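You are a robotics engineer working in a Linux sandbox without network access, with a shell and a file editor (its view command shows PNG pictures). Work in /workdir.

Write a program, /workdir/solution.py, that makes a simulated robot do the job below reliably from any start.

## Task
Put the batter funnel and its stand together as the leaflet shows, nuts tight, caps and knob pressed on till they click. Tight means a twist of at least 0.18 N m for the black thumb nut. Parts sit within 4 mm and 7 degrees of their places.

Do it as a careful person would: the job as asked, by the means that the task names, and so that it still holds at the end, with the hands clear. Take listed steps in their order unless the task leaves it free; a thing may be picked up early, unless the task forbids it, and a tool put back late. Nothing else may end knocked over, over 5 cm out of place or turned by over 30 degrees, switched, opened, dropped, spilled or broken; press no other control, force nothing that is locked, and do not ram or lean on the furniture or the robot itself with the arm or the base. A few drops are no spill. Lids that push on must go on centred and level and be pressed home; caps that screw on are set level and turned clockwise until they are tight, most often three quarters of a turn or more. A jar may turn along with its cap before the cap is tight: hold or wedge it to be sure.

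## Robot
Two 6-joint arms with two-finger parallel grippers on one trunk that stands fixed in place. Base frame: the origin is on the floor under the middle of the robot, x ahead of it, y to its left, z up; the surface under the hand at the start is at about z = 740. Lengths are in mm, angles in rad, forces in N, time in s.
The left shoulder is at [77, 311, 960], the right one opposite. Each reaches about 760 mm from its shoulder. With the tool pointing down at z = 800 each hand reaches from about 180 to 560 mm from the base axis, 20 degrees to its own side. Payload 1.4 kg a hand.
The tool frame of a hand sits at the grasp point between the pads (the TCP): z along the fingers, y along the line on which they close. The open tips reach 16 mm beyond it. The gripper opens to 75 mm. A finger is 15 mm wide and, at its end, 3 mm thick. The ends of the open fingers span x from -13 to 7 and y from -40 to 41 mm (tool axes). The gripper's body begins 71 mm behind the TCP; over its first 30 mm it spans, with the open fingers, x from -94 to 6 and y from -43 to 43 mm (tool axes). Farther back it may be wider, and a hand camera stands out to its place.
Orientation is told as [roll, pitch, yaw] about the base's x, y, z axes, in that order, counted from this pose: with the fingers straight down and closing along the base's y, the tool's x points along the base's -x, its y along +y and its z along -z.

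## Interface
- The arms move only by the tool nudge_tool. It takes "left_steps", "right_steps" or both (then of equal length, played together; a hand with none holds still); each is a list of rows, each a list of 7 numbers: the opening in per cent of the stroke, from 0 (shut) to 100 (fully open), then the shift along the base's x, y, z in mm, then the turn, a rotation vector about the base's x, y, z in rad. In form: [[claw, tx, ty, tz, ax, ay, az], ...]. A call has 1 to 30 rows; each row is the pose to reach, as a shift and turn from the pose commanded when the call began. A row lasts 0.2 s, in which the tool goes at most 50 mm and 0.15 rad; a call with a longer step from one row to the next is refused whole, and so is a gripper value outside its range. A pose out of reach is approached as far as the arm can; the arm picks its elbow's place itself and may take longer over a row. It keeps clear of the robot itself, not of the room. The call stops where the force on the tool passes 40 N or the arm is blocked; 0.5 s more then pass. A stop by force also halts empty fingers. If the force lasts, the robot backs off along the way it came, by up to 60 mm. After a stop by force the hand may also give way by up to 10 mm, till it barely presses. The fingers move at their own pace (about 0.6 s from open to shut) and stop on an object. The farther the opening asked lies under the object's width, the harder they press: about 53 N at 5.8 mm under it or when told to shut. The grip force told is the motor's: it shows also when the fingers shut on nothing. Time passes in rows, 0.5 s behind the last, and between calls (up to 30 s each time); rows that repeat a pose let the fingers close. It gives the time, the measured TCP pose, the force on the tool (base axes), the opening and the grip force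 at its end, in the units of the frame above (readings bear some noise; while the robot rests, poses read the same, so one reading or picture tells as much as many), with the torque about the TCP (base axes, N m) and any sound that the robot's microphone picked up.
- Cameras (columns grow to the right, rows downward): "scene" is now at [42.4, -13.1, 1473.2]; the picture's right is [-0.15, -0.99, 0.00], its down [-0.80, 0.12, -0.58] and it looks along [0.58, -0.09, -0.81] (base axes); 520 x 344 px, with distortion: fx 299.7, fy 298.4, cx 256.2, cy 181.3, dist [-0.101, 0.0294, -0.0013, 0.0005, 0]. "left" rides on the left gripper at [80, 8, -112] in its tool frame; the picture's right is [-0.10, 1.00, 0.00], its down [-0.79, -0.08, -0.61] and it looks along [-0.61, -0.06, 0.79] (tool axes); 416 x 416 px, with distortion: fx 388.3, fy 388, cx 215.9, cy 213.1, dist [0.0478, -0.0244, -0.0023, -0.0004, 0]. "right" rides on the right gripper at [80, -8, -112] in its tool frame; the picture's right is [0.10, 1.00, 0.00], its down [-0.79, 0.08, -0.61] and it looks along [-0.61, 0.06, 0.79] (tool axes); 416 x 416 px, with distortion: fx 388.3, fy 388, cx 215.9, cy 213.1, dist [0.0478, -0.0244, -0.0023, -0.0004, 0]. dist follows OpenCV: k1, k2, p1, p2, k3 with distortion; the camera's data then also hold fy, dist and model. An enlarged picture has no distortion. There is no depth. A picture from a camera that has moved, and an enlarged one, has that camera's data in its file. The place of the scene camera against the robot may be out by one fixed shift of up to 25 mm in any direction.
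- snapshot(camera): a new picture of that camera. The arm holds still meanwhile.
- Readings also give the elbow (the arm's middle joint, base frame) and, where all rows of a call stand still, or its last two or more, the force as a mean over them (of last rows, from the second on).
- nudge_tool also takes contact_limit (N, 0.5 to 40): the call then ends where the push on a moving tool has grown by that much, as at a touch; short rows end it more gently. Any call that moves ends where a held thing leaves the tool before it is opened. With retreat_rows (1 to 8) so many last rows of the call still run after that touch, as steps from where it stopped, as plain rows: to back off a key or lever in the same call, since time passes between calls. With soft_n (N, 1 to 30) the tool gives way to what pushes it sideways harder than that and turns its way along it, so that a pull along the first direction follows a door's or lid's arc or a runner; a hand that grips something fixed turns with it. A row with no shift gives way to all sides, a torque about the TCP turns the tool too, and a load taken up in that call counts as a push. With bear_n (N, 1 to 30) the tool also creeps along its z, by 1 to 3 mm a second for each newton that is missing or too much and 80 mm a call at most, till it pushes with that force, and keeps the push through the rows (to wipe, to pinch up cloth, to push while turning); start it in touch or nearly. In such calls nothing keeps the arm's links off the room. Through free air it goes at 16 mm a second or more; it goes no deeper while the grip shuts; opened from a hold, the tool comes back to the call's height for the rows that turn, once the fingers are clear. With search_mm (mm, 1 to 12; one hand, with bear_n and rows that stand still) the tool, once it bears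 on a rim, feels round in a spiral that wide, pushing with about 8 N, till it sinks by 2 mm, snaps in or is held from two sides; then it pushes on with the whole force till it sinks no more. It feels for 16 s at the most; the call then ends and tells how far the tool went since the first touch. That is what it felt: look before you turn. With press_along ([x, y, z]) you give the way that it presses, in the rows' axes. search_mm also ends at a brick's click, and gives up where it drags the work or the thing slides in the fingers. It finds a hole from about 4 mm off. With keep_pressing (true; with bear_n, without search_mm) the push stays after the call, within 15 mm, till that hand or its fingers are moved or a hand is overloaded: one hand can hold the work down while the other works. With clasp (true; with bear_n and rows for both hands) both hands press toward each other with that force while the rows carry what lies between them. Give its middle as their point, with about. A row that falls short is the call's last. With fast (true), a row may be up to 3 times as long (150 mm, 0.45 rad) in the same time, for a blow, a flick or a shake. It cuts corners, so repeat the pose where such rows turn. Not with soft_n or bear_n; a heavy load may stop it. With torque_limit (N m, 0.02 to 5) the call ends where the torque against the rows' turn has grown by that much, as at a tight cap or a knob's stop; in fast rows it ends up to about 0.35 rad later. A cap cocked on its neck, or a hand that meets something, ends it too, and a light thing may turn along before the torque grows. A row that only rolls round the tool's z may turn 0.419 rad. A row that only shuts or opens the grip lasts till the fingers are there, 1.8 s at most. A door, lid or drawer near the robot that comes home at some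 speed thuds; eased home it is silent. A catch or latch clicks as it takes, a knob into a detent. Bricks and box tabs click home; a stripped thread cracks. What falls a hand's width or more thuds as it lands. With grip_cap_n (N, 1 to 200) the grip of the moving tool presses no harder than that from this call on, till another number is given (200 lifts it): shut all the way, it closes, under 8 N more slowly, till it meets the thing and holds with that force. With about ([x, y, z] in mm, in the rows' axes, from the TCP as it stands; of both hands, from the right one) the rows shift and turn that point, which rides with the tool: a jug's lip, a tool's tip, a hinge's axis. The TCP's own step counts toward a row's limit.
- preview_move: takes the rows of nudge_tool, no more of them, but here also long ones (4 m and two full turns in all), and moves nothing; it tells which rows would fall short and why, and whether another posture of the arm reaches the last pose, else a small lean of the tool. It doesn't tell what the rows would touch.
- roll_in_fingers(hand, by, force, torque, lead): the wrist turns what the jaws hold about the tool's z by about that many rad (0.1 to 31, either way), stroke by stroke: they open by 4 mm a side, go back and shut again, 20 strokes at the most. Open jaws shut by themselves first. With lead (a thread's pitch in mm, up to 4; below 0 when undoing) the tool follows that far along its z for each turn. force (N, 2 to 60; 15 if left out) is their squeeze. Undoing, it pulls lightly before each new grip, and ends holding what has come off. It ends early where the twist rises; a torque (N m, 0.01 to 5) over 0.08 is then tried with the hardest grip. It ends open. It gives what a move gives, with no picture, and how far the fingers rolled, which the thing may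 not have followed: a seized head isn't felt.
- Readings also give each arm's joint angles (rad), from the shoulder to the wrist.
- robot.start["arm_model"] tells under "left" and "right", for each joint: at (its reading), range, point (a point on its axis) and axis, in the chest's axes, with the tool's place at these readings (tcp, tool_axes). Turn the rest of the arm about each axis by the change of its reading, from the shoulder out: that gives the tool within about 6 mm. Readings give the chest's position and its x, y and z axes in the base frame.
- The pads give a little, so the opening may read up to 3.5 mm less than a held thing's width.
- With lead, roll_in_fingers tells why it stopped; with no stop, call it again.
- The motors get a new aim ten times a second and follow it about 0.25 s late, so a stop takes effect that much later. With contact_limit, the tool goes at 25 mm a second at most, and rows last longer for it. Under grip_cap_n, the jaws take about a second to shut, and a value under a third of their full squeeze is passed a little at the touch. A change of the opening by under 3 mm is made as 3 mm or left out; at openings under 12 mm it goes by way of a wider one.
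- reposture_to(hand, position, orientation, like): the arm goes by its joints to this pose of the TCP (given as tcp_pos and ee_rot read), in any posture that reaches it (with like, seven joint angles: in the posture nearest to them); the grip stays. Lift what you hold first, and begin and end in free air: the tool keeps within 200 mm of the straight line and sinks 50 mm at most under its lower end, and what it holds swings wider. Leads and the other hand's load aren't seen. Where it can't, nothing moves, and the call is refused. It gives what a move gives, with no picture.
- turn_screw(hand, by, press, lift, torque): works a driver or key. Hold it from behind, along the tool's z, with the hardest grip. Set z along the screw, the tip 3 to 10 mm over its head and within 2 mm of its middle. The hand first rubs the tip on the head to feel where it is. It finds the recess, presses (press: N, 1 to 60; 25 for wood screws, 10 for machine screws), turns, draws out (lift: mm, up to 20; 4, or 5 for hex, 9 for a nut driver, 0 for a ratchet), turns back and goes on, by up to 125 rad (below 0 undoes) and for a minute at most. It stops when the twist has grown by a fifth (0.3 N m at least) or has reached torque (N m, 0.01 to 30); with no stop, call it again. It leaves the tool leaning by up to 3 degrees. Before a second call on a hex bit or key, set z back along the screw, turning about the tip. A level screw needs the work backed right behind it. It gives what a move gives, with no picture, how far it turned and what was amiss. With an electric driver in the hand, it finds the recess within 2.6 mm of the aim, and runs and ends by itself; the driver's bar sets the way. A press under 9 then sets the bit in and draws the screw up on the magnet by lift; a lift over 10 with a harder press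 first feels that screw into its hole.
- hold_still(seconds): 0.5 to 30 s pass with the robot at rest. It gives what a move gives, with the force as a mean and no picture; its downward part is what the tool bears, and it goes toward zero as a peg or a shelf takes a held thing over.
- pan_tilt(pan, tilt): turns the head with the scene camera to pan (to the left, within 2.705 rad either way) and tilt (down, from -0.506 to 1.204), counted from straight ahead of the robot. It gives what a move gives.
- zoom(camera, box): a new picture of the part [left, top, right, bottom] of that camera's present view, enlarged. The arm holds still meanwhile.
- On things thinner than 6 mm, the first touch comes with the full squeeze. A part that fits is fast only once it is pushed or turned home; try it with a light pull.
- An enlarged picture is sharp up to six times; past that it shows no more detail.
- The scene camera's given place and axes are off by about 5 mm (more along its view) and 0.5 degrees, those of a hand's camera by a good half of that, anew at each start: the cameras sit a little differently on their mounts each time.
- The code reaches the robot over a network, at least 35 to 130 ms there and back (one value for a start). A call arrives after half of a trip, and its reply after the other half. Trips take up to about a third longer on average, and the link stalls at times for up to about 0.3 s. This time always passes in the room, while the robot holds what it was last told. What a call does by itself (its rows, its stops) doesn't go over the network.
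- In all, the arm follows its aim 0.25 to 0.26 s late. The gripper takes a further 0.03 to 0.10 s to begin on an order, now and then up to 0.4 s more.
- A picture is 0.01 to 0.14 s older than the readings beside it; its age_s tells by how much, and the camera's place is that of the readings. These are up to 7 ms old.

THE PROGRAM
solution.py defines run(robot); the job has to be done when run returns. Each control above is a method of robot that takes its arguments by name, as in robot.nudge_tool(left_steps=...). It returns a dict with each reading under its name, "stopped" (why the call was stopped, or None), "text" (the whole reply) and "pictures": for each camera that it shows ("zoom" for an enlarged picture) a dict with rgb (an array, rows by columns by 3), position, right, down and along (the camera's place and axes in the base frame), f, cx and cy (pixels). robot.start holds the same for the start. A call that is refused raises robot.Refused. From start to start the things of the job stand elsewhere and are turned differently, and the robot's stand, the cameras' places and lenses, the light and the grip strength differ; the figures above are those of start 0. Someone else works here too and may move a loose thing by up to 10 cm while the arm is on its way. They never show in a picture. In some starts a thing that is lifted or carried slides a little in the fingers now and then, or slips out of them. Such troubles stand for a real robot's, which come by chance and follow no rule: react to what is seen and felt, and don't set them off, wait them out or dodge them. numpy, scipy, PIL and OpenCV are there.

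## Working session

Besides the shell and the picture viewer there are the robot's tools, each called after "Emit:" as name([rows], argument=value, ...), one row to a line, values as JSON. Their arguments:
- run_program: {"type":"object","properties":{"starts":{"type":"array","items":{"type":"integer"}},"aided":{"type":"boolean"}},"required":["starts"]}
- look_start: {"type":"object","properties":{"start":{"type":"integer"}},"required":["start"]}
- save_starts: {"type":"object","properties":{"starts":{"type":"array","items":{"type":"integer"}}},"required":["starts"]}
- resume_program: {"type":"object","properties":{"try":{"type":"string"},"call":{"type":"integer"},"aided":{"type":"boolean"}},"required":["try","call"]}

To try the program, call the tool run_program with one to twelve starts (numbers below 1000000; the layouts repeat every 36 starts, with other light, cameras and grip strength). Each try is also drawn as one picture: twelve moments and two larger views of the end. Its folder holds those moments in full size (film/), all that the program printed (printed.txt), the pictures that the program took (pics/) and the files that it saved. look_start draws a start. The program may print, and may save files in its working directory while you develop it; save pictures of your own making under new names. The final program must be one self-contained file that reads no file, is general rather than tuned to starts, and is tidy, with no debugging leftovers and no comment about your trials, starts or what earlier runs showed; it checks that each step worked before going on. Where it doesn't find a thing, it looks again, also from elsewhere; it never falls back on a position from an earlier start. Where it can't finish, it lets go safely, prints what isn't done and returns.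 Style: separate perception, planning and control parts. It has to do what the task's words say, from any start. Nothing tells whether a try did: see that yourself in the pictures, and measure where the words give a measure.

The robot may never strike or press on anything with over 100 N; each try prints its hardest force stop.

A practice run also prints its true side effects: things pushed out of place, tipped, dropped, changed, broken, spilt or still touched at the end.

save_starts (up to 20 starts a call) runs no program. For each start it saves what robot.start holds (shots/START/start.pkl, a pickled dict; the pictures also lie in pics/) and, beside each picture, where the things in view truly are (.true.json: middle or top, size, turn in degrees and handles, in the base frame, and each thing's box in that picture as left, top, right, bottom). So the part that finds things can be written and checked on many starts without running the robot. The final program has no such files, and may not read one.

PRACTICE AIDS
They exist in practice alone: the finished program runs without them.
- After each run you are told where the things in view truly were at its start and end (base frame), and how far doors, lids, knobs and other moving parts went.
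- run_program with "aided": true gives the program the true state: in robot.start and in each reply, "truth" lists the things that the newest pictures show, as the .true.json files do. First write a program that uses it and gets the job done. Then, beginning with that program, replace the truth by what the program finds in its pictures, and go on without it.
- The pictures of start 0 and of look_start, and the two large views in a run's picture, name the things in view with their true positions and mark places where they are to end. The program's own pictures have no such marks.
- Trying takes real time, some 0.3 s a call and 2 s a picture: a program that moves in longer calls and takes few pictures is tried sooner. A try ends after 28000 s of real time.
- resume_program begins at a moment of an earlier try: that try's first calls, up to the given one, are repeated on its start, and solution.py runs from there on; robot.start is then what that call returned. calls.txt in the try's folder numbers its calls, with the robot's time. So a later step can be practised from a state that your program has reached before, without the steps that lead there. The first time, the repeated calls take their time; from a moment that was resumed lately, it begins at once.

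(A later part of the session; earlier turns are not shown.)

```bash
cd /workdir && cat src/b_shapes.py
```

```text
# ======================================================================================
# Models of the parts, their surroundings and the hand
# ======================================================================================

TABLE_Z, BOARD_Z, PLATE_Z = 740.0, 752.0, 766.0
TABLE_EDGE, BOARD_HALF = -212.0, np.array([160.0, 430.0])
SOCKETS = [(76 * np.cos(a), 76 * np.sin(a)) for a in np.radians([0, 135, -135])]
STUDS = [(0.0, 76.0), (0.0, -76.0)]
PEGS = [(-98.0, 24.0), (-98.0, -24.0)]
LEG_HOLDERS = [(125.0, 269.0), (125.0, 327.0), (125.0, 385.0)]
ROD_HOLDER, FUNNEL_HOLDER, RING_REST = (115.0, -155.0), (70.0, -310.0), (-30.0, 310.0)
SHOULDER, RING_THICKNESS, STUD_TOP, EAR_Z, EAR_THICKNESS, BRIDGE_TOP, COLLAR_TOP = 136.0, 6.6, 47.0, 106.0, 2.3, 26.0, 98.0


def tube(inner, outer, z0, z1):
    return [(inner, z0), (outer, z0), (outer, z1), (inner, z1), (inner, z0)]


def bend(r, z, radius, start, end, count=5):
    """Points of a profile on an arc about (r, z), between two angles in degrees."""
    return [(r + radius * np.cos(a), z + radius * np.sin(a)) for a in np.radians(np.linspace(start, end, count))]


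def dome(radius, height, fillet):
    return bend(radius - fillet, height - fillet, fillet, 0, 90) + [(0, height)]


def lathed(profile):
    return Shape([(0, 0, profile)])


def nozzle(tip, bore):
    return lathed([(bore, 1.2), (bore + 1.2, 0), (11, 0), (11, 10.5), (tip, 22.5), (bore, 22.5), (bore, 1.2)])


PLATE = Shape([(x, y, [(11.5, 0), (11.5, 24), (7.75, 24), (6.25, 22.5), (6.25, 0)]) for x, y in SOCKETS]
              + [(x, y, [(0, 0), (2.55, 0), (2.55, 13), (1.5, 15), (0, 15)]) for x, y in PEGS]
              + [(0, 0, [(31.5, 0), (31.5, 4.2), (28.6, 4.2), (28.6, 0)])],
              [prism(rounded_box(-119.6, 94.7, -94.6, 94.6, 21.6), -10.4, 0)])
SOCKETS_AND_PEGS = Shape(PLATE.lathes[:5])
LEG = lathed([(0, 0), (5, 0), (6, 1), (6, SHOULDER), (3.5, SHOULDER), (3.5, 148.9), (2, 152), (0, 152)])
CUP = lathed([(0, 0), *bend(24.3, 3, 3, -90, 0), (27.3, 21.7), (24.9, 21.7), *bend(22.9, 4.4, 2, 0, -90), (0, 2.4)])
NARROW_NOZZLE, WIDE_NOZZLE = nozzle(5.5, 2.9), nozzle(6.0, 3.3)
CAP = lathed([(0, 11), (3.6, 11), (3.6, 0.8), (4.4, 0), (8.9, 0)] + dome(8.9, 13.7, 3.6))
KNOB = lathed([(0, 12), (3.6, 12), (3.6, 1.3), (4.9, 0), (12, 0), (13, 1)] + dome(13, 22, 4))
NUT = lathed([(3.2, 1), (4.2, 0), (7.3, 0), (7.3, 4.8), (12.7, 4.8), (12.7, 12.9), (11.6, 14), (7.55, 14), (7.5, 13.95),
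              (3.2, 13.95), (3.2, 1)])
SPRING = lathed(tube(5.5, 6.9, 0, 26))
ROD = lathed([(0, 0), (5.2, 0), (5.2, 25.4), (10.65, 30.8), (3.5, 36.8), (3.5, 94), (8, 94), (8, COLLAR_TOP),
              (3.5, COLLAR_TOP), (3.5, 155.8), (1.8, 161), (0, 161)])
RING = Shape([(0, 0, [(58.3, 0), (70.1, 0), (70.1, 6.25), (60.4, 6.25), (58.3, 4.3), (58.3, 0)])]
             + [(x, y, tube(4.0, 11.4, 0, RING_THICKNESS)) for x, y in SOCKETS]
             + [(x, y, [(0, 0), (11.4, 0), (11.4, RING_THICKNESS), (2.85, RING_THICKNESS), (2.85, STUD_TOP - 1.5),
                        (2, STUD_TOP), (0, STUD_TOP)]) for x, y in STUDS])
BEAD = bend(55, 125, 0.95, -50, 230, 9)
FUNNEL = Shape([(0, 0, [(5.7, 0), (6.9, 0), (6.9, 24.5), (55, 88), (55, 123.5), *BEAD, (54.5, 123.5), (54.5, 88.3),
                        (5.7, 25), (5.7, 0)])]
               + [(x, y, tube(3.7, 10, EAR_Z, EAR_Z + EAR_THICKNESS)) for x, y in STUDS],
               [box(-7.5, 7.5, side * 54.7, side * 69.5, EAR_Z + 0.1, EAR_Z + EAR_THICKNESS + 0.1) for side in (1, -1)])
BRIDGE = Shape([(x, y, [(3.3, 20), (3.3, 0), (7.6, 0), (7.6, 20)]) for x, y in STUDS]
               + [(x, y, [(3.6, 25), (3.6, 26.05), (0, 26.05)]) for x, y in [(0, 0), *STUDS]],
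               [prism(rounded_box(-13, 13, -88.3, 88.3, 11), 19.2, BRIDGE_TOP)])

BOARD = Shape(hulls=[prism(rounded_box(-160, 160, -430, 430, 12), TABLE_Z, BOARD_Z)])
HOLDERS = Shape([(x, y, tube(7.1, 13.9, BOARD_Z, BOARD_Z + 21.5)) for x, y in LEG_HOLDERS]
                + [(*ROD_HOLDER, tube(6, 13, BOARD_Z, BOARD_Z + 19.6)),
                   (*FUNNEL_HOLDER, tube(8.9, 24, BOARD_Z, BOARD_Z + 22.7))],
                [box(RING_REST[0] + x - 3.8, RING_REST[0] + x + 3.8, RING_REST[1] - 74, RING_REST[1] + 74,
                     BOARD_Z, BOARD_Z + 10) for x in (-38, 33.5)])
TABLE = Shape(hulls=[box(TABLE_EDGE, 500, -720, 720, TABLE_Z - 40, TABLE_Z)])
TOWEL = Shape(hulls=[box(25, 340, 490, 690, TABLE_Z, TABLE_Z + 50)])
LEAFLET_CORNERS = np.array([(0, 217, 2), (0, -217, 2), (161, -217, 259), (161, 217, 259)])
LEAFLET = Shape(hulls=[box(-8, 170, -225, 225, 0, 1) + box(153, 170, -225, 225, 262, 263)])
LOW_CLUTTER, TALL_CLUTTER = (Shape(hulls=[box(TABLE_EDGE, 500, -720, 720, TABLE_Z - 40, BOARD_Z + height)]) for height in (22, 125))
DECK = box(-200, 168, -428, 428, 796, 864)
PLATFORM, TRUNK = Shape(hulls=[DECK]), Shape([(60, y, [(0, 858), (56, 858), (56, 1015), (0, 1015)]) for y in (300, -300)], [DECK])

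# A finger as (z, x of its slanted front edge, thickness); its back edge is straight.
FINGER_SECTIONS = np.array([(16, -5, 3), (-18, -33.5, 8.5), (-37, -52, 17), (-47, -71, 21),
                            (-55, -94, 25), (-72, -94, 25)], float)
FINGER_BACK = 7.0
PAD = np.array([1.0, 0.0, 9.0])
FULL_OPENING = 75.0
OPEN_FINGERTIPS = Shape(hulls=[[(x, side * (FULL_OPENING / 2 + y), z)
                                for z, xs, ys in ((16, (-5.4, 6.5), (0.2, 3.0)), (-18, (-33.5, 7.5), (0.95, 8.5)))
                                for x in xs for y in ys] for side in (1, -1)])


LIMBS = [lathed([(0, -30), (50, -30), (50, 110), (80, 150), (80, 335), (0, 335)]),
         lathed([(0, -30), (58, -30), (58, 290), (0, 290)]), lathed([(0, -45), (60, -45), (95, 30), (95, 100), (0, 100)])]


@lru_cache(None)
def hand_shape(opening):
    """The hand as it hides things from the cameras."""
    slices = [[(x, side * (opening / 2 + y), z) for z, front, thickness in sections
               for x in (front - 0.5, FINGER_BACK + 0.5) for y in (0.2, thickness + 0.5)]
              for side in (1, -1) for sections in (FINGER_SECTIONS[:2], FINGER_SECTIONS[1:])]
    return Shape([(-44, 0, [(0, -200), (31, -200), (31, -92), (0, -92)])], slices + [box(-94, 9, -43, 43, -92, -63)])


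@lru_cache(None)
def hand_balls(opening):
    """Balls (x, y, z, radius) that cover the hand. Away from the fingertips they are wider, for safety."""
    balls = []
    for z in (14.5, 10, 4, -3, -11, -20, -31, -44, -60):
        front, thickness = (np.interp(-z, -FINGER_SECTIONS[:, 0], FINGER_SECTIONS[:, k]) for k in (1, 2))
        r = thickness / 2
        for x in np.linspace(front + r, FINGER_BACK - r, int((FINGER_BACK - front) / (2 * r + 3)) + 2):
            balls += [(x, side * (opening / 2 + r), z, r + max(0.0, -0.06 * z)) for side in (1, -1)]
    balls += [(x, y, -81, 17) for x in np.linspace(-83, -4, 5) for y in np.linspace(-33, 33, 4)]
    balls += [(-44, 0, z, 38) for z in (-110, -140, -172)] + [(-80, 0, -102, 24)]
    balls += [(x, 0, -122, 12) for x in (0, 18, 36, 54)]
    return np.array(balls + [(86, 0, -119, 26)], float)


@dataclass(eq=False)
class Rest:
    """A way to lie on a level floor: the tilt from upright and, if a part may be set down so, how far off that."""

    tilt: float
    leeway: float = 0.0


@dataclass(eq=False)
class Kind:
    """A kind of part. A hold is a point between the pads, the fingers' heading there and the width they meet.

    The shape looks the same after each of so many turns about its axis (0: any). Homes are its holders on the board,
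    and insert is the radius of a core of another colour.
    """

    name: str
    shape: Shape
    colour: str
    holds: list
    rests: list
    turns: int = 0
    flips: bool = False
    squeeze: float = 30.0
    homes: tuple = ()
    insert: float = 0.0

    @property
    def width(self):
        return self.holds[0][2]

    @property
    def size(self):
        return (self.shape.high - self.shape.low).max()

    @property
    def large(self):
        return self.size > 80

    @cached_property
    def symmetries(self):
        count = self.turns or 24
        spins = pose(turning(EZ, np.arange(count) * 2 * np.pi / count))
        flip = pose(turning(EX, np.pi), self.shape.high[2] * EZ)
        return np.concatenate([spins, spins @ flip]) if self.flips else spins

    def aligned(self, T, like):
        """Of the poses that look the same as T, the one whose axes lie nearest to those of another pose."""
        options = T @ self.symmetries
        T = options[(options[:, :3, :3] * like[:3, :3]).sum((1, 2)).argmax()]
        return T if self.turns else pose(swing(like[:3, 2], T[:3, 2]) @ like[:3, :3], T[:3, 3])

    def orientations(self, tilt, step, spins=(-0.6, 0.0, 0.6)):
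        """The axes of the poses with this tilt, about a step apart, and rolled by the spins where that shows."""
        level = abs(np.sin(tilt)) < 0.01
        if level and not self.turns:
            return turning(EY, [tilt])
        whole = 2 * np.pi / (self.turns if level else 1 + self.flips)
        headings = turning(EZ, np.linspace(0, whole, int(whole / step) + 1, endpoint=False))
        rolled = turning(EZ, [0.0] if level or not self.turns else spins)
        return (headings[:, None] @ turning(EY, tilt) @ rolled).reshape(-1, 3, 3)

    def centred(self, R, middle):
        return pose(R, middle - R @ self.shape.middle)

    def half_height(self, R):
        return -((self.shape.skin - self.shape.middle) @ R[2]).min()


def across(width, *heights):
    return [((0, 0, z), 0.0, width) for z in heights]


def along_wall(radius, z, width, degrees):
    return [((radius * np.cos(a), radius * np.sin(a), z), a + side * np.pi / 2, width)
            for a in np.radians(degrees) for side in (1, -1)]


LYING, UPSIDE_DOWN = np.pi / 2, np.pi
NOZZLE_RESTS = [Rest(0, 0.55), Rest(LYING), Rest(1.97, 0.2), Rest(UPSIDE_DOWN)]
CAP_RESTS = [Rest(0, 0.5), Rest(LYING, 0.37), Rest(UPSIDE_DOWN)]
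RING_HOLDS = along_wall(64, 3.5, 12, [side * a for side in (1, -1) for a in (25, 45, 65, 112, 160)] + [180])
KINDS = {kind.name: kind for kind in [
    Kind("wide nozzle", WIDE_NOZZLE, "yellow", across(22, 4, 8), NOZZLE_RESTS),
    Kind("narrow nozzle", NARROW_NOZZLE, "blue", across(22, 4, 8), NOZZLE_RESTS),
    Kind("drip cup", CUP, "red", across(55, 18, 15), [Rest(0, 0.55), Rest(LYING, 0.2), Rest(UPSIDE_DOWN)], squeeze=15.0),
    Kind("leg", LEG, "steel", across(12, 115, 90), [Rest(LYING, 0.02)], homes=[(*xy, BOARD_Z) for xy in LEG_HOLDERS]),
    Kind("carrier ring", RING, "red", RING_HOLDS, [Rest(0, 0.02)], turns=1, squeeze=50.0, homes=[(*RING_REST, BOARD_Z + 10)]),
    Kind("cap", CAP, "black", across(18, 4, 8), CAP_RESTS, squeeze=50.0),
    Kind("funnel", FUNNEL, "steel", along_wall(54.7, 120, 3, range(-60, 61, 15)), [Rest(0, 0.02), Rest(1.08, 0.02)],
         turns=2, squeeze=50.0, homes=[(*FUNNEL_HOLDER, BOARD_Z)]),
    Kind("valve rod", ROD, "steel", across(7, 147), [Rest(LYING, 0.02)], homes=[(*ROD_HOLDER, BOARD_Z)]),
    Kind("spring", SPRING, "coiled", across(13.8, 17), [Rest(0, 0.2), Rest(LYING, 0.4)], flips=True, squeeze=15.0),
    Kind("bridge", BRIDGE, "black", [((0, y, 22), np.pi / 2, 26) for y in (-45, -22, 0, 22)], [Rest(0, 0.02)],
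         turns=2, squeeze=50.0),
    Kind("thumb nut", NUT, "black", across(25, 8, 11), [Rest(0, 0.37), Rest(LYING, 0.2), Rest(UPSIDE_DOWN)], squeeze=50.0,
         insert=7.5),
    Kind("knob", KNOB, "red", across(26, 7, 14), CAP_RESTS, squeeze=50.0),
]}


@dataclass(eq=False)
class Place:
    """Where a part belongs, in the frame of what carries it.

    The part first engages at the height entry above its place, with its point tip; clear is the height at which it
    can be brought in from the side, and stop the one at which it comes to rest before it is pressed or screwed home.
    The guides are the places of other parts that it has to meet. Sway is its play (shift, turn) once it is fitted.
    Headroom is what the fingertips are to have to spare under them there.
    """

    name: str
    kind: str
    carrier: str
    at: tuple
    entry: float
    finish: str = "rest"
    clear: float = 0.0
    tip: tuple = (0.0, 0.0, 0.0)
    guides: tuple = ()
    lever: float = 12.0
    pitch: float = 0.45
    stop: float = 0.0
    headroom: float = 0.0
    sway: tuple = (0.2, 0.004)

    def __post_init__(self):
        self.clear = max(self.clear, self.entry + 14)


LEGS = ("far leg", "left leg", "right leg")
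BRIDGE_Z = RING_THICKNESS + EAR_THICKNESS
PLACES = [
    Place("wide nozzle", "wide nozzle", "plate", (*PEGS[1], 0), 15),
    Place("narrow nozzle", "narrow nozzle", "plate", (*PEGS[0], 0), 15),
    Place("drip cup", "drip cup", "plate", (0, 0, 0), 4.2, clear=32, lever=25, headroom=3.5),
    *[Place(name, "leg", "plate", (x, y, 0), 24, lever=30, pitch=0.6, sway=(0.1, 0.012))
      for name, (x, y) in zip(LEGS, SOCKETS)],
    Place("carrier ring", "carrier ring", "plate", (0, 0, SHOULDER), 16, guides=LEGS, lever=70,
          sway=((1.8, 1.8, 0.3), (0.004, 0.004, 0.025))),
    *[Place("cap on the " + name, "cap", "carrier ring", (x, y, RING_THICKNESS), 16 - RING_THICKNESS, "click",
            pitch=0.3, stop=2) for name, (x, y) in zip(LEGS, SOCKETS)],
    Place("funnel", "funnel", "carrier ring", (0, 0, RING_THICKNESS - EAR_Z), STUD_TOP - RING_THICKNESS, clear=125,
          tip=(0, 0, EAR_Z), lever=70),
    Place("valve rod", "valve rod", "funnel", (0, 0, 2), 24, clear=140, lever=30, pitch=0.6, sway=(0.3, 0.012)),
    Place("spring", "spring", "valve rod", (0, 0, COLLAR_TOP), 161 - COLLAR_TOP, pitch=0.7),
    Place("bridge", "bridge", "carrier ring", (0, 0, BRIDGE_Z), STUD_TOP - BRIDGE_Z, guides=("valve rod", "funnel"),
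          lever=70),
    *[Place(side + " thumb nut", "thumb nut", "carrier ring", (x, y, BRIDGE_Z + BRIDGE_TOP),
            STUD_TOP - BRIDGE_Z - BRIDGE_TOP, "screw", guides=("bridge",), stop=6)
      for side, (x, y) in zip(("left", "right"), STUDS)],
    Place("knob", "knob", "valve rod", (0, 0, 149.4), 11.6, "click", guides=("bridge",), stop=2),
]
```

```bash
cd /workdir && cat src/j_job.py | head -420
```

```text
# ======================================================================================
# Control: getting the bearings and finding the parts
# ======================================================================================

PARKED = {"left": np.array([0.75, 0.0, 1.62, 1.23, 0, 0]), "right": np.array([-0.75, 0.0, 1.62, 1.23, 0, 0])}


class Scout:
    """Moves the arms about by free ways, and takes the cameras to where there is something to learn."""

    def __init__(self, robot):
        self.rig = Rig(robot)
        self.scene = Scene(self.rig)

    def room(self, hand, wider=0.0, others_way=(), opened=False):
        """What the hand has to keep clear of, the other arm among it, now and at the poses of its way."""
        other = self.rig.other(hand)
        q = np.array([other.tool.q, *(other.tool.joints_for(T) for T in others_way)])
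        centres, radii = arm_balls(other.tool, q[joint_room(q) > -0.5], other.balls())
        balls = hand_balls(round(FULL_OPENING)) if opened else hand.balls()
        return Room(hand.tool, balls + [0, 0, 0, wider], self.scene.obstacles(),
                    (np.vstack(centres), np.tile(radii, len(centres))), [self.scene.clutter()])

    def try_to_go(self, hand, q, wider=0.0, opening=None):
        """Go to these joint angles if there is a free way. Fingers that are to open further do so only there."""
        corners = self.room(hand, wider).route(q)
        if corners is None:
            return False
        opening = hand.opening if opening is None else opening
        hand.opening = min(hand.opening, opening)
        hand.travel_through(corners)
        if opening > hand.opening:
            hand.open(opening)
        return True

    def park(self, *hands):
        for hand in (*hands, *hands):
            if np.abs(hand.tool.q - PARKED[hand.side]).max() > 0.1:
                self.try_to_go(hand, PARKED[hand.side])

    def find_way(self, hand, q, then=(), opening=None):
        """As try_to_go, but the other arm makes room for these joint angles and for the poses that follow."""
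        if not joint_room(q) > 0:
            return False
        room, ahead = self.room(hand), np.nan_to_num([q, *(hand.tool.joints_for(T) for T in then)])
        apart = gaps_between(*arm_balls(hand.tool, ahead, room.balls), *room.other).min() > 35
        if apart and self.try_to_go(hand, q, opening=opening):
            return True
        self.park(self.rig.other(hand))
        return self.try_to_go(hand, q, opening=opening)

    def go(self, hand, T, then=(), opening=None):
        if not self.find_way(hand, hand.tool.joints_for(T), then, opening):
            raise Trouble(f"the {hand.side} arm has no free way")

    def prepare(self):
        """Find the board, the parts and the errors of cameras and arms."""
        rig, scene = self.rig, self.scene
        for hand in rig.hands:
            tips = Body(rig.belief, OPEN_FINGERTIPS, np.eye(4), FIXED, hand.tool)
            hand.travel_through([PARKED[hand.side]])
            scene.look(hand, [tips]).accept(0.35)
        if not any(self.find_plate(pan, tilt) for pan, tilt in ((0.0, 1.1), (0.2, 1.0), (-0.2, 1.0), (0.0, 1.2))):
            raise Trouble("the board with the foot plate isn't in sight")
        scene.leaflet.at = find_leaflet(rig.picture())
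        scene.survey()
        for hand in rig.hands:
            self.calibrate(hand)
        self.explore(KINDS.values())

    def find_plate(self, pan, tilt):
        rig, scene = self.rig, self.scene
        board = find_board(rig.turn_head(pan, tilt))
        if board is None:
            return False
        rig.base.reset(inverse(board), spread([15, 15, 3], [0.002, 0.002, 0.03]))
        return all(scene.look(rig, [scene.plate, scene.board], points).accept()
                   for points in (None, apply(scene.plate.T, PLATE.corners)))

    def calibrate(self, hand):
        """Learn the arm's errors from views of the plate in varied postures."""
        tools, q = camera_poses(hand.tool, hand.camera.value, self.scene.plate.T[:3, 3], (300, 380, 460), (-0.2, 0.2, 0.6))
        self.park(self.rig.other(hand))
        q = q[(self.room(hand, 25).gaps(q) > 20) & (np.abs(q[:, 5]) < 1.6) & (tools[:, 2, 3] > 880)]
        seen = []
        for _ in range(9):
            if len(q) and len(seen) < 5:
                goal = q[cdist(q, seen).min(1).argmax() if seen else np.abs(q[:, 4:]).sum(1).argmin()]
                if self.try_to_go(hand, goal, 25.0 if len(seen) < 2 else 5.0) and self.scene.look(hand, [self.scene.plate]).accept(0.5):
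                    seen.append(goal)
                q = q[np.abs(q - goal).max(1) > 0.2]
        if len(seen) < 3:
            raise Trouble(f"the {hand.side} camera doesn't find the plate")

    def peer(self, points, bodies, favourite=None):
        """Bring a hand's camera to where it sees these points past the bodies. Returns that hand, or None."""
        views = [(worth + 0.1 * (hand is favourite), hand, q) for hand in self.rig.hands
                 for worth, q in open_views(hand, self.room(hand, opened=True), points, bodies)]
        for _, hand, q in sorted(views, key=lambda view: -view[0])[:3]:
            self.park(self.rig.other(hand))
            if self.try_to_go(hand, q, opening=FULL_OPENING):
                return hand
        return None

    def explore(self, kinds):
        """While parts of these kinds are missing, look for them with the hands' cameras."""
        scene = self.scene
        hints = [(kind, spot) for _, kind, spot in sorted(scene.hints, key=lambda hint: -hint[0])
                 if kind in kinds and scene.missing(kind)]
        sweep = [(None, np.array([x, y, BOARD_Z])) for x in (-190, 190, 0) for y in (-90, 90, 270, 450, -270, -450)]
        seen = []
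        for hinted, focus in hints[:3] + sweep:
            if any(map(scene.missing, kinds)) and all(np.linalg.norm(focus - other) > 50 for other in seen):
                seen.append(focus)
                hand = self.peer(focus + [(x, y, 3) for x in (-15, 15) for y in (-70, 0, 70)], scene.obstacles())
                if hand is not None:
                    scene.scan(hand, [zoom_box(hand.view(), focus, 120)])
                    if scene.missing(hinted):
                        scene.try_spots(hand, hinted, [(1, focus)])

    def study(self, part, favourite=None):
        """Check from the best side how a loose part and its neighbours lie. Returns whether a camera got there."""
        scene = self.scene
        hand = self.peer(part.points, scene.obstacles(part), favourite)
        for other in scene.known() if hand else []:
            near = other.state == "loose" and np.linalg.norm(other.middle - part.middle) < 60
            if other is part or near and scene.in_sight(other, hand.camera.T[:3, 3]):
                scene.inspect(hand, other)
        return hand is not None

    def search(self, kinds):
        self.park(*self.rig.hands)
        self.scene.survey()
        self.explore(kinds)

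    def find(self, kind):
        """The loose parts of a kind. The large parts have to be known too, as they stand in the way."""
        scene = self.scene
        scene.recheck([part for part in scene.known() if part.state == "loose" and (part.kind is kind or part.kind.large)])
        wanted = [k for k in KINDS.values() if k.large or k is kind]
        if any(map(scene.missing, wanted)):
            self.search(wanted)
        if not scene.loose(kind):
            scene.refuted = []
            raise Lost("it is nowhere to be seen")
        return scene.loose(kind)


# ======================================================================================
# Control: taking parts up and setting them down
# ======================================================================================


class Porter(Scout):
    """Takes parts up, if need be by way of stopovers on the board, till a hand holds them as their place needs."""

    def reach(self, hand, part, grips, T, bodies=None, **options):
        return Reach(hand.tool, part.kind, grips, T, self.scene.floors, bodies or self.scene.obstacles(part), **options)

    def ways(self, parts, place, grips, with_stopovers, caution):
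        """For each part: the cost of the best way to the place, its first move and the stopover where that ends."""
        firm = place.finish == "click"
        usable = (grips.pitch > -0.4) & (grips.pitch < (1.1 if firm else 1.7))
        awkward = np.where(usable, 1.5 * np.abs(grips.pitch - place.pitch), np.inf)

        def stop(part, T, leeway=0.0, **options):
            reaches = [self.reach(hand, part, grips, T, caution=caution, **options) for hand in self.rig.hands]
            return Stop(reaches, T, leeway)

        home = moved(self.scene.target(place), -place.headroom * EZ)
        goal = stop(parts[0], home, lift=place.clear + place.headroom, extra=awkward, firm=firm)
        stopovers = [stop(parts[0], *rest) for rest in resting_places(self.scene, parts[0])] if with_stopovers else []
        for part in parts:
            start = stop(part, part.T, extra=part.distrust(grips))
            cost, hand, tool, first = cheapest_way(start, stopovers, goal, grips.row)
            if hand is not None:
                yield cost, part, self.rig.hands[hand], tool, None if first is goal else first

    def plan(self, parts, place):
        """The part to take, the hand and the tool's pose for it, and where to rest it if it can't go straight home."""
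        for grips, with_stopovers, caution in levels_of_care(parts[0].kind):
            ways = list(self.ways(parts, place, grips, with_stopovers, caution))
            if ways:
                cost, part, hand, tool, stopover = min(ways, key=lambda way: way[0])
                trace('plan', part.kind.name, hand.side, cost, np.degrees(np.arccos(-tool[2, 2])).round(), grips.opening, caution, stopover is None, part.middle, np.degrees(np.arccos(part.T[2, 2].clip(-1, 1))).round())  #DEV
                hand.get_ready(grips)
                return part, hand, tool, [(stopover.T, stopover.leeway)] if stopover else []
        return None

    def plan_rescue(self, parts):
        """The like for getting a small part out of a tight spot with any grip, and resting it where there is room."""
        for part in parts:
            for grips in [] if part.kind.large else [grips_for(part.kind, 7), *(slanted_grips(part.kind, s) for s in SLANTS)]:
                reaches = [self.reach(hand, part, grips, part.T, extra=part.distrust(grips), caution=0.7)
                           for hand in self.rig.hands]
                options = [(reach.best(), reach.least.min(), hand) for reach, hand in zip(reaches, self.rig.hands)]
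                tool, _, hand = min(options, key=lambda option: option[1])
                if tool is not None:
                    trace('plan rescue', part.kind.name, hand.side, grips.opening, np.degrees(np.arccos(-tool[2, 2])).round(), part.middle)  #DEV
                    hand.get_ready(grips)
                    return part, hand, tool, [rest for rest in resting_places(self.scene, part) if rest[0][2, 2] > 0.9]
            part.tried.clear()
        raise Trouble("no hand can bring it to its place")

    def will_be_barred(self, part):
        """Whether the stand, built up to where this part comes in, will leave no good grip on it."""
        bodies = self.scene.obstacles_to_come(part)
        return all(self.reach(hand, part, grips_for(part.kind, spare), part.T, bodies, caution=1.2).best() is None
                   for spare in (14.0, 7.0) for hand in self.rig.hands)

    def candidates(self, place):
        """The loose parts that can fill a place. One that lies askew at the place has to be taken first."""
        parts = self.find(KINDS[place.kind])
        return [part for part in parts if np.linalg.norm(self.scene.error(part, place)[:3]) < 20] or parts

    def fetch(self, place):
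        """Get a part for this place into a hand, and return that hand."""
        for _ in range(8):
            parts = self.candidates(place)
            plan = self.plan(parts, place)
            if plan is None:
                for part in parts:
                    self.study(part)
                parts = self.candidates(place)
                plan = self.plan(parts, place) or self.plan_rescue(parts)
            part, hand, tool, rests = plan
            if self.pick(hand, part, tool):
                if not rests:
                    return hand
                self.set_down(hand, rests)
        raise Trouble("it can't be taken as its place needs")

    def approach(self, hand, tool):
        self.go(hand, way_out(tool)[-1], [tool], hand.span)

    def pick(self, hand, part, tool):
        """Look at the part from close by and take it. Returns False if it lies otherwise than was planned for."""
        kind, planned, grip = part.kind, part.T, inverse(part.T) @ tool
        hidden = not kind.large and not self.scene.in_sight(part, apply(way_out(tool)[-1], hand.camera.value[:3, 3]))
        studied = hidden and self.study(part, hand)
        if not studied:
            self.approach(hand, tool)
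            self.scene.inspect(hand, part)
        if part.state != "loose":
            raise Trouble("it isn't where it was seen")
        T = kind.aligned(part.T, planned)
        check = self.reach(hand, part, grips_like(grip, hand.span), T, caution=0.3).is_free(0, 0)
        if not check or angle_between(T[:3, 2], planned[:3, 2]) > 0.25 or np.linalg.norm((T @ grip - tool)[:3, 3]) > 15:
            return False
        if studied:
            self.approach(hand, T @ grip)
        hand.slide(way_out(T @ grip)[3:0:-1])
        hand.steer(way_out(T @ grip)[1], PAD, 25, 1.2)
        fit = self.scene.look(hand, [part], part.corners, 8, part.play([4, 4, 0.5], 0.02))
        if not fit.accept(0.3) and fit.length > 25:
            self.back_off(hand)
            raise Trouble("it has gone from between the fingers")
        tool = roomiest(kind.aligned(part.T, T) @ grip, hand.span, self.scene.obstacles())
        hand.steer(moved(tool, 10 * EZ), PAD, 25, 1.2)
        hand.slide([moved(tool, 2 * EZ)], 5, free=False)
        hand.steer(tool, PAD, 25, 1.0, 2)
        if np.linalg.norm(hand.offset(tool, PAD)[:3]) > 6:
            part.tried.append(grip)
            hand.relax()
            self.back_off(hand)
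            raise Trouble("the fingers don't get round it")
        hand.shut(kind.squeeze)
        trace('grip', hand.width, self.rig.reply[hand.side + '_gripper_force'])  #DEV
        hand.load, hand.grip, part.state, part.sightings = part, grip, "held", []
        part.hand_over(hand.tool, part.play(1.0, 0.03, about=apply(inverse(part.T) @ tool, PAD)))
        part.value = moved(part.value, -apply(inverse(hand.T) @ tool, PAD)[1] * EY)
        if not hand.holds:
            part.tried.append(grip)
            self.let_go(hand)
            raise Trouble("the fingers missed it")
        hand.slide([moved(hand.T, 32 * EZ)])
        self.check_load(hand)
        return True

    def check_load(self, hand, slack=1.0):
        """Measure how the held part sits in the fingers; it may have slid or turned between the pads."""
        part = hand.load
        part.loosen(part.slip(hand, slack))
        if hand.holds:
            return self.scene.look(hand, [part], part.corners, 12, part.slip(hand, 4.0)).accept(0.4)
        raise Trouble("it has slipped out of the fingers")

    def landings(self, hand, rests):
        """Poses of the held part and of the tool for setting it down, the best first."""
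        part = hand.load
        for options in (rests, resting_places(self.scene, part), makeshift_places(self.scene, part)):
            reaches = [self.reach(hand, part, grips_like(inverse(part.value), hand.span, leeway), moved(T, drop * EZ),
                                  extra=drop, caution=0.3) for T, leeway in options for drop in (0, 3, 7)]
            for reach in sorted(reaches, key=lambda reach: reach.least.min()):
                if reach.best() is not None:
                    yield reach.part_pose, reach.best()

    def set_down(self, hand, rests=()):
        """Put the held part down on the board, if possible in one of these rests, given as (pose, leeway)."""
        part, kind = hand.load, hand.load.kind
        for rest, tool in itertools.islice(self.landings(hand, rests), 12):
            if self.find_way(hand, hand.tool.joints_for(moved(tool, 28 * EZ)), [tool]):
                trace('set down', kind.name, apply(rest, kind.shape.middle), np.degrees(np.arccos(rest[2, 2].clip(-1, 1))).round(), len(rests))  #DEV
                self.check_load(hand)
                self.lower_to_floor(hand, tool)
                self.let_go(hand)
                R = kind.aligned(rest, part.T)[:3, :3]
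                part.lay(kind.centred(R, [*apply(rest, kind.shape.middle)[:2], BOARD_Z + kind.half_height(R)]), (3, 3, 1), 0.05)
                return
        raise Trouble("there is no room to set it down")

    def lower_to_floor(self, hand, tool):
        """Go down at about this pose till the load, or else a fingertip, touches."""
        balls = hand.balls()
        X = apply(tool, balls[:, :3])
        tool = moved(tool, (self.scene.floor_at(X) - X[:, 2] + balls[:, 3] - 1).max() * EZ)
        hand.slide([moved(tool, 7 * EZ)])
        hand.steer(moved(tool, 4 * EZ), PAD, 25, 1.2, 3)
        hand.slide([moved(tool, -1.5 * EZ)], 2.5, free=False)

    def let_go(self, hand, leave=True):
        part = hand.load
        hand.relax()
        part.hand_over(None, FIXED)
        hand.load, part.state = None, "loose"
        hand.open(hand.span + max(hand.width - part.kind.width, 0))
        if leave:
            self.back_off(hand)

    def back_off(self, hand):
        hand.slide([T for T in way_out(hand.T)[2:] if joint_room(hand.tool.joints_for(T)) > 0])


# ======================================================================================
# Control: fitting the parts
# ======================================================================================

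ASIDE = ((0, 0), (0, 0), (1.2, 0), (-0.6, 1), (-0.6, -1), (0, 0), (-1.8, 0), (0.9, 1.6), (0.9, -1.6))


class Fitter(Porter):
    """Brings a held part to its place, and presses or screws it home."""

    def watch(self, hand, part, place, way):
        """The cameras that are to watch: the hand's own, and the other hand's from the side or else the head's."""
        helper = self.rig.other(hand)
        room, bodies = self.room(helper, others_way=way, opened=True), [part, self.scene.fitted[place.carrier]]
        for q in side_views(helper, room, hand.camera.T[:3, 3], apply(part.T, place.tip) - 6 * EZ, bodies, self.scene.blockers())[:3]:
            if self.try_to_go(helper, q, opening=FULL_OPENING):
                helper.tool.forget(0.7, 5.0)
                self.scene.look(helper, [self.scene.plate]).accept(0.5)
                return [hand, helper]
        self.park(helper)
        return [hand, self.rig]

    def sight(self, eyes, part, place, jolt=None):
        """Measure the part against what it is to meet. Returns whether it was seen."""
        scene, seen = self.scene, False
        mates = [scene.fitted[name] for name in (place.carrier, *place.guides)]
        for eye in eyes:
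            points, margin = part.corners, 14
            if place.lever < 50:
                mouth = apply(scene.target(place), place.tip) + (place.entry - 12) * EZ
                points, margin = [part.T[:3, 3], part.T[:3, 3] + min(part.shape.high[2], 60) * EZ, mouth], part.shape.high[0] + 14
            fit = scene.look(eye, [part, *mates], points, margin, jolt)
            seen |= (fit.score_of(part) > 0.4 or len(fit.hits.get(part, ())) < 12) and fit.accept(0.4) and fit.score_of(part) > 0.4
        return seen

    def sight_load(self, hand, eyes, place, slack):
        part = hand.load
        if not hand.holds:
            raise Trouble("it has slipped out of the fingers")
        part.loosen(part.slip(hand, slack))
        hand.tool.forget(0.8, 1.5)
        self.scene.sway(place, slack)
        return self.sight(eyes, part, place, part.slip(hand, 4.0))

    def bring(self, hand, place):
        """Hold the part over its place and measure it there. Returns the cameras that watch it."""
        part, scene = hand.load, self.scene
        if np.linalg.norm(scene.error(part, place)[:2]) < 12 and scene.error(part, place)[2] < place.clear:
            hand.slide([moved(hand.T, (place.clear - scene.error(part, place)[2]) * EZ)])
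        grips, low = grips_like(inverse(part.value), hand.span), place.stop + 1.5
        tool = self.reach(hand, part, grips, moved(scene.target(place), low * EZ), lift=place.clear - low, caution=0.3,
                          firm=place.finish == "click").best()
        if tool is None:
            part.tried.append(hand.grip)
            self.set_down(hand)
            raise Trouble("this grip doesn't reach its place")
        self.go(hand, moved(tool, (place.clear - low) * EZ), [tool])
        if part.T[2, 2] < 0:
            part.reset(part.T @ part.kind.symmetries[-1], FIXED, hand.tool)
        eyes = self.watch(hand, part, place, way_out(tool)[::2])
        if not self.sight_load(hand, eyes, place, 1.0):
            raise Trouble("it can't be made out in the fingers")
        if part.shape is FUNNEL and not scene.check_ears(eyes[-1], part):
            raise Trouble("its ears point elsewhere")
        return eyes

    def over(self, part, place, height, aside=(0, 0)):
        """The tool's pose that has the held part this high over its place."""
        return moved(self.scene.target(place, part), [*aside, height]) @ inverse(part.value)

    def insert(self, hand, place, eyes):
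        """Lower the held part until it is engaged and goes no further."""
        part, depth = hand.load, min(place.entry - place.stop, 6.0)
        for aside in ASIDE:
            hand.slide([self.over(part, place, place.entry + 8)], free=False)
            hand.steer(self.over(part, place, place.entry + 6), apply(part.value, place.tip), place.lever, 1.2, 3)
            self.sight_load(hand, eyes, place, 0.3)
            hand.steer(self.over(part, place, place.entry + 2.5, aside), apply(part.value, place.tip), place.lever, 0.6)
            hand.slide([self.over(part, place, place.entry - depth - 2, aside)], 2.5, free=False)
            trace('entered', self.scene.error(part, place))  #DEV
            if self.scene.error(part, place)[2] < place.entry - depth / 2:
                for push in (2, 5, 8):
                    hand.slide([self.over(part, place, place.stop - push)], 6, free=False)
                    self.sight_load(hand, eyes, place, 0.4)
                    trace('down', self.scene.error(part, place), self.rig.reply[hand.side + '_wrist_force'])  #DEV
                    if self.rig.clicked or self.scene.error(part, place)[2] < place.stop + 2:
                        return
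```

```bash
cd /workdir && cat src/j_job.py | tail -n +421
```

```text
        hand.slide([self.over(part, place, place.clear)], free=False)
        raise Trouble("it doesn't go in")

    def pressing_pose(self, part):
        """The hand, its pose and its point for pressing with shut fingertips on a part's top."""
        top, options = apply(part.T, part.shape.high * EZ), []
        heading, pitch = (a.ravel() for a in np.meshgrid(np.arange(18) * np.pi / 9, np.arange(0.1, 1.1, 0.1)))
        R, tip = tool_axes(heading, pitch), np.array([FINGER_BACK - 1, 0, 16])
        tools = pose(R, top - R @ tip)
        for hand in self.rig.hands:
            q = hand.tool.rough_joints_for(way_out(tools)[[0, -1]])
            room = Room(hand.tool, hand_balls(0), self.scene.obstacles(part))
            options += [(strain(q[:, k], 0.1).mean() + softness(q[0, k]) / 2, hand, tools[k])
                        for k in np.flatnonzero(joint_room(q).min(0) > 0.1) if room.gaps(q[:, k]).min() > 5]
        if not options:
            raise Trouble("no hand has room to press on it")
        return *min(options, key=lambda option: option[0])[1:], tip

    def click(self, place):
        """If the part hasn't clicked yet, press on its top with shut fingertips, a little against its lean."""
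        if self.rig.clicked:
            return
        part = self.scene.fitted[place.name]
        hand, tool, tip = self.pressing_pose(part)
        self.go(hand, way_out(tool)[-1], [tool], 30.0)
        eyes = self.watch(hand, part, place, [tool])
        for force, rocking in ((28, 0), (33, 3), (36, 5)):
            self.verify(eyes, part, place, place.stop, 0.35)
            top = apply(part.T, part.shape.high * EZ) - 20 * part.T[:3, 2] * [1, 1, 0]
            hand.shut(50)
            if hand.land(moved(tool, top - apply(tool, tip)), tip):
                hand.press(force, tip, rocking)
                trace('press', force, self.rig.clicked, self.rig.reply[hand.side + '_wrist_force'])  #DEV
            hand.slide([moved(hand.T, 8 * EZ)])
            hand.opening = 30.0
            self.back_off(hand)
            if self.rig.clicked:
                return
        raise Trouble("it doesn't click")

    def turning_arc(self, part, place):
        """The hand that can turn a nut farthest in one stroke, and the tool's poses in it, told from the nut's place."""
        grips, home = turning_grips(part.kind), pose(p=self.scene.target(place)[:3, 3])
        reaches = [(hand, self.reach(hand, part, grips, home, lift=10.0)) for hand in self.rig.hands]
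        options = [(hand, reach.arc(grip), pitch) for hand, reach in reaches for grip, pitch in enumerate(grips.pitch)]
        hand, arc, _ = max(options, key=lambda option: len(option[1]) - abs(option[2] - 0.7))
        if len(arc) < 4:
            raise Trouble("no hand has room to turn it")
        trace('arc', hand.side, len(arc), _)  #DEV
        hand.get_ready(grips)
        return hand, inverse(home) @ arc

    def stroke(self, hand, arc, firmly):
        """Grip the nut and turn it along the arc. Returns whether it resisted."""
        hand.steer(arc[0], PAD, 25, 1.2, 3, heights=0.7)
        hand.shut(50 if firmly else 18)
        if not hand.holds:
            raise Trouble("the fingers missed it")
        before, count = hand.torque[2], 9 if firmly else 2
        path = [hand.tool.joints_for(moved(between(a, b, k / count), -1 * EZ))
                for a, b in zip(arc, arc[1:]) for k in range(1, count + 1)]
        stopped = hand.follow(path, False, expected="torque", torque_limit=0.25 if firmly else 0.12)
        resisted = stopped or hand.torque[2] - before > 0.26
        trace('stroke', firmly, len(arc), resisted, hand.torque[2] - before, hand.width, self.rig.reply[hand.side + '_wrist_force'])  #DEV
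        hand.open(hand.span)
        return resisted

    def screw(self, place):
        """Turn a nut that sits on its stud, stroke by stroke, till it has twice withstood a firm twist."""
        part, scene = self.scene.fitted[place.name], self.scene
        hand, arc = self.turning_arc(part, place)

        def round_nut():
            return moved(arc, [*part.middle[:2], scene.target(place)[2, 3]])

        self.park(self.rig.other(hand))
        self.go(hand, way_out(round_nut()[0])[2], round_nut(), hand.span)
        resisted, tight = False, 0
        for count in range(60):
            firmly = resisted or count > 30 and count % 3 == 0
            first, steps = ((len(arc) - 4) // 2, 4) if firmly else (0, len(arc))
            here = (arc[:, :3, :3] * hand.T[:3, :3]).sum((1, 2)).argmax()
            hand.slide(round_nut()[np.linspace(here, first, abs(here - first) + 1, dtype=int)], 30)
            scene.sway(place, 0.5)
            part.loosen(part.play([0.2, 0.2, 0.5], 0.003))
            self.sight([hand], part, place)
            resisted = self.stroke(hand, round_nut()[first:first + steps], firmly)
            tight = tight + 1 if resisted and firmly else 0
            part.value = moved(part.value, -np.clip(scene.error(part, place)[2], 0, steps / 24) * EZ)
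            trace('nut', count, self.scene.error(part, place))  #DEV
            if tight == 2:
                self.back_off(hand)
                return self.verify([hand, self.rig], part, place, -1.5)
        raise Trouble("it doesn't get tight")

    def verify(self, eyes, part, place, height, lean=0.15):
        """Check that a part that has been let go sits at its place, at most so high. Returns its height there."""
        part.loosen(part.play(1.0, 0.02, about=place.tip))
        self.scene.sway(place, 0.5)
        if not self.sight(eyes, part, place, part.play(5.0, 0.15)):
            raise Gone("it isn't seen at its place")
        error = self.scene.error(part, place)
        trace('verify', place.name, error)  #DEV
        if np.hypot(*error[:2]) > 3.5 + 8 * error[3] or error[2] + place.lever * error[3] > height + 3.5 or error[3] > lean:
            raise Trouble("it doesn't sit right")
        return error[2]

    def reconsider(self, place):
        """Look from two new sides at a part that was left at its place, and return how high it sits.

        If it lies askew or has gone, it no longer counts as fitted, and the height is infinite.
        """
        scene, part = self.scene, self.scene.fitted[place.name]
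        self.park(*self.rig.hands)
        eyes = list(dict.fromkeys(self.watch(hand, part, place, [])[1] for hand in self.rig.hands))
        state = "missing"
        for start in (moved(scene.target(place, part), place.stop / 2 * EZ), part.T):
            if state == "missing":
                part.reset(start, part.play(1.5, 0.03, about=place.tip), scene.fitted[place.carrier])
                try:
                    return self.verify(eyes, part, place, place.stop + 1, 0.3 if place.finish == "click" else 0.15)
                except Trouble as trouble:
                    state = "missing" if isinstance(trouble, Gone) else "loose"
        scene.fitted.pop(place.name).state = state
        return np.inf

    def seat(self, place):
        """Bring a part to its place and let it go there. One that has clicked on is never lifted again."""
        hand = next((hand for hand in self.rig.hands if hand.load), None)
        if hand is None:
            hand, self.rig.clicked = self.fetch(place), False
        part, eyes = hand.load, []
        if not self.rig.clicked:
            eyes = self.bring(hand, place)
            self.insert(hand, place, eyes)
        for force in (17, 26, 32):
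            if place.finish == "click" and not self.rig.clicked:
                hand.press(force, apply(part.value, part.shape.middle))
                trace('press', force, self.rig.clicked, self.rig.reply[hand.side + '_wrist_force'])  #DEV
        self.let_go(hand, leave=False)
        self.scene.install(part, place)
        self.back_off(hand)
        if not self.rig.clicked:
            self.verify(eyes, part, place, place.stop)


# ======================================================================================
# The job
# ======================================================================================


ATTEMPTS, SEARCHES = 12, 3
# A fit or a plan that comes out empty is a setback like any other: the next attempt starts from new pictures.
SETBACKS = (Trouble, IndexError, ValueError)


class Job(Fitter):
    def __init__(self, robot):
        super().__init__(robot)
        self.done = []

    def recover(self, keep_load):
        """After a trouble: find out what the hands still hold, and get them clear."""
        for hand in self.rig.hands:
            part = hand.load
            if part is None and hand.opening == 0:
                hand.open(hand.span)
            elif part is not None and not hand.holds:
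                self.let_go(hand)
                part.state = "missing"
            elif part is not None and not keep_load:
                self.set_down(hand)

    def clear_site(self):
        """Have a close look at small parts in tight spots, and move them into the open while they can be got at."""
        scene, rounds = self.scene, dict.fromkeys(self.scene.parts, 0)
        while True:
            part = next((p for p in scene.known() if not p.kind.large and rounds[p] < 6 and self.will_be_barred(p)), None)
            if part is None:
                return
            rounds[part] += 1
            try:
                self.recover(keep_load=False)
                if rounds[part] % 3 == 1:
                    self.study(part)
                elif part.state == "loose":
                    part, hand, tool, rests = self.plan_rescue([part])
                    if self.pick(hand, part, tool):
                        self.set_down(hand, rests)
            except SETBACKS as trouble:
                print(f"{part.kind.name}: {trouble}")
                trace('TROUBLE', part.kind.name, trouble)  #DEV
            if part.state == "missing":
                with suppress(*SETBACKS):
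                    self.search([part.kind])

    def complete(self, place):
        """Fit a part, and try again after each trouble from where the work then stands."""
        self.rig.clicked, searches = False, 0
        for attempt in range(ATTEMPTS):
            try:
                self.recover(keep_load=attempt % 2 == 1 or self.rig.clicked)
                if place.name in self.scene.fitted and not self.rig.clicked:
                    self.reconsider(place)
                if place.name not in self.scene.fitted:
                    self.seat(place)
                if place.finish != "rest":
                    (self.click if place.finish == "click" else self.screw)(place)
                self.done.append(place)
                return
            except SETBACKS as trouble:
                print(f"{place.name}: {trouble}")
                trace('TROUBLE', place.name, trouble)  #DEV
                searches += isinstance(trouble, Lost)
            if searches == SEARCHES:
                break
        raise Trouble(f"the {place.name} can't be fitted")

    def mend(self):
        """Put back the caps or the knob that were heard to pop off: those that are gone first, then the highest."""
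        heights = {place: self.reconsider(place) for place in self.done if place.finish == "click"}
        popped, self.rig.popped = self.rig.popped, 0
        for place in sorted(heights, key=heights.get, reverse=True):
            self.rig.clicked = False
            if heights[place] == np.inf:
                self.done.remove(place)
                self.complete(place)
            elif popped > 0:
                with suppress(*SETBACKS):
                    self.click(place)
            popped -= self.rig.clicked
        if popped > 0 or self.rig.popped:
            raise Trouble("a cap has popped off and doesn't click on again")

    def finish(self):
        """Let go safely of what is still held, and take the hands away."""
        for hand in self.rig.hands:
            with suppress(*SETBACKS):
                self.recover(keep_load=False)
            with suppress(*SETBACKS):
                self.park(hand)


def run(robot):
    job = Job(robot)
    try:
        job.prepare()
        job.clear_site()
        for place in PLACES:
            job.complete(place)
            if job.rig.popped:
                job.mend()
    except SETBACKS as trouble:
        print(f"Stopped: {trouble}. Not done: " + ", ".join(p.name for p in PLACES if p not in job.done))
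    else:
        print("The funnel and its stand are put together.")
    job.finish()
```

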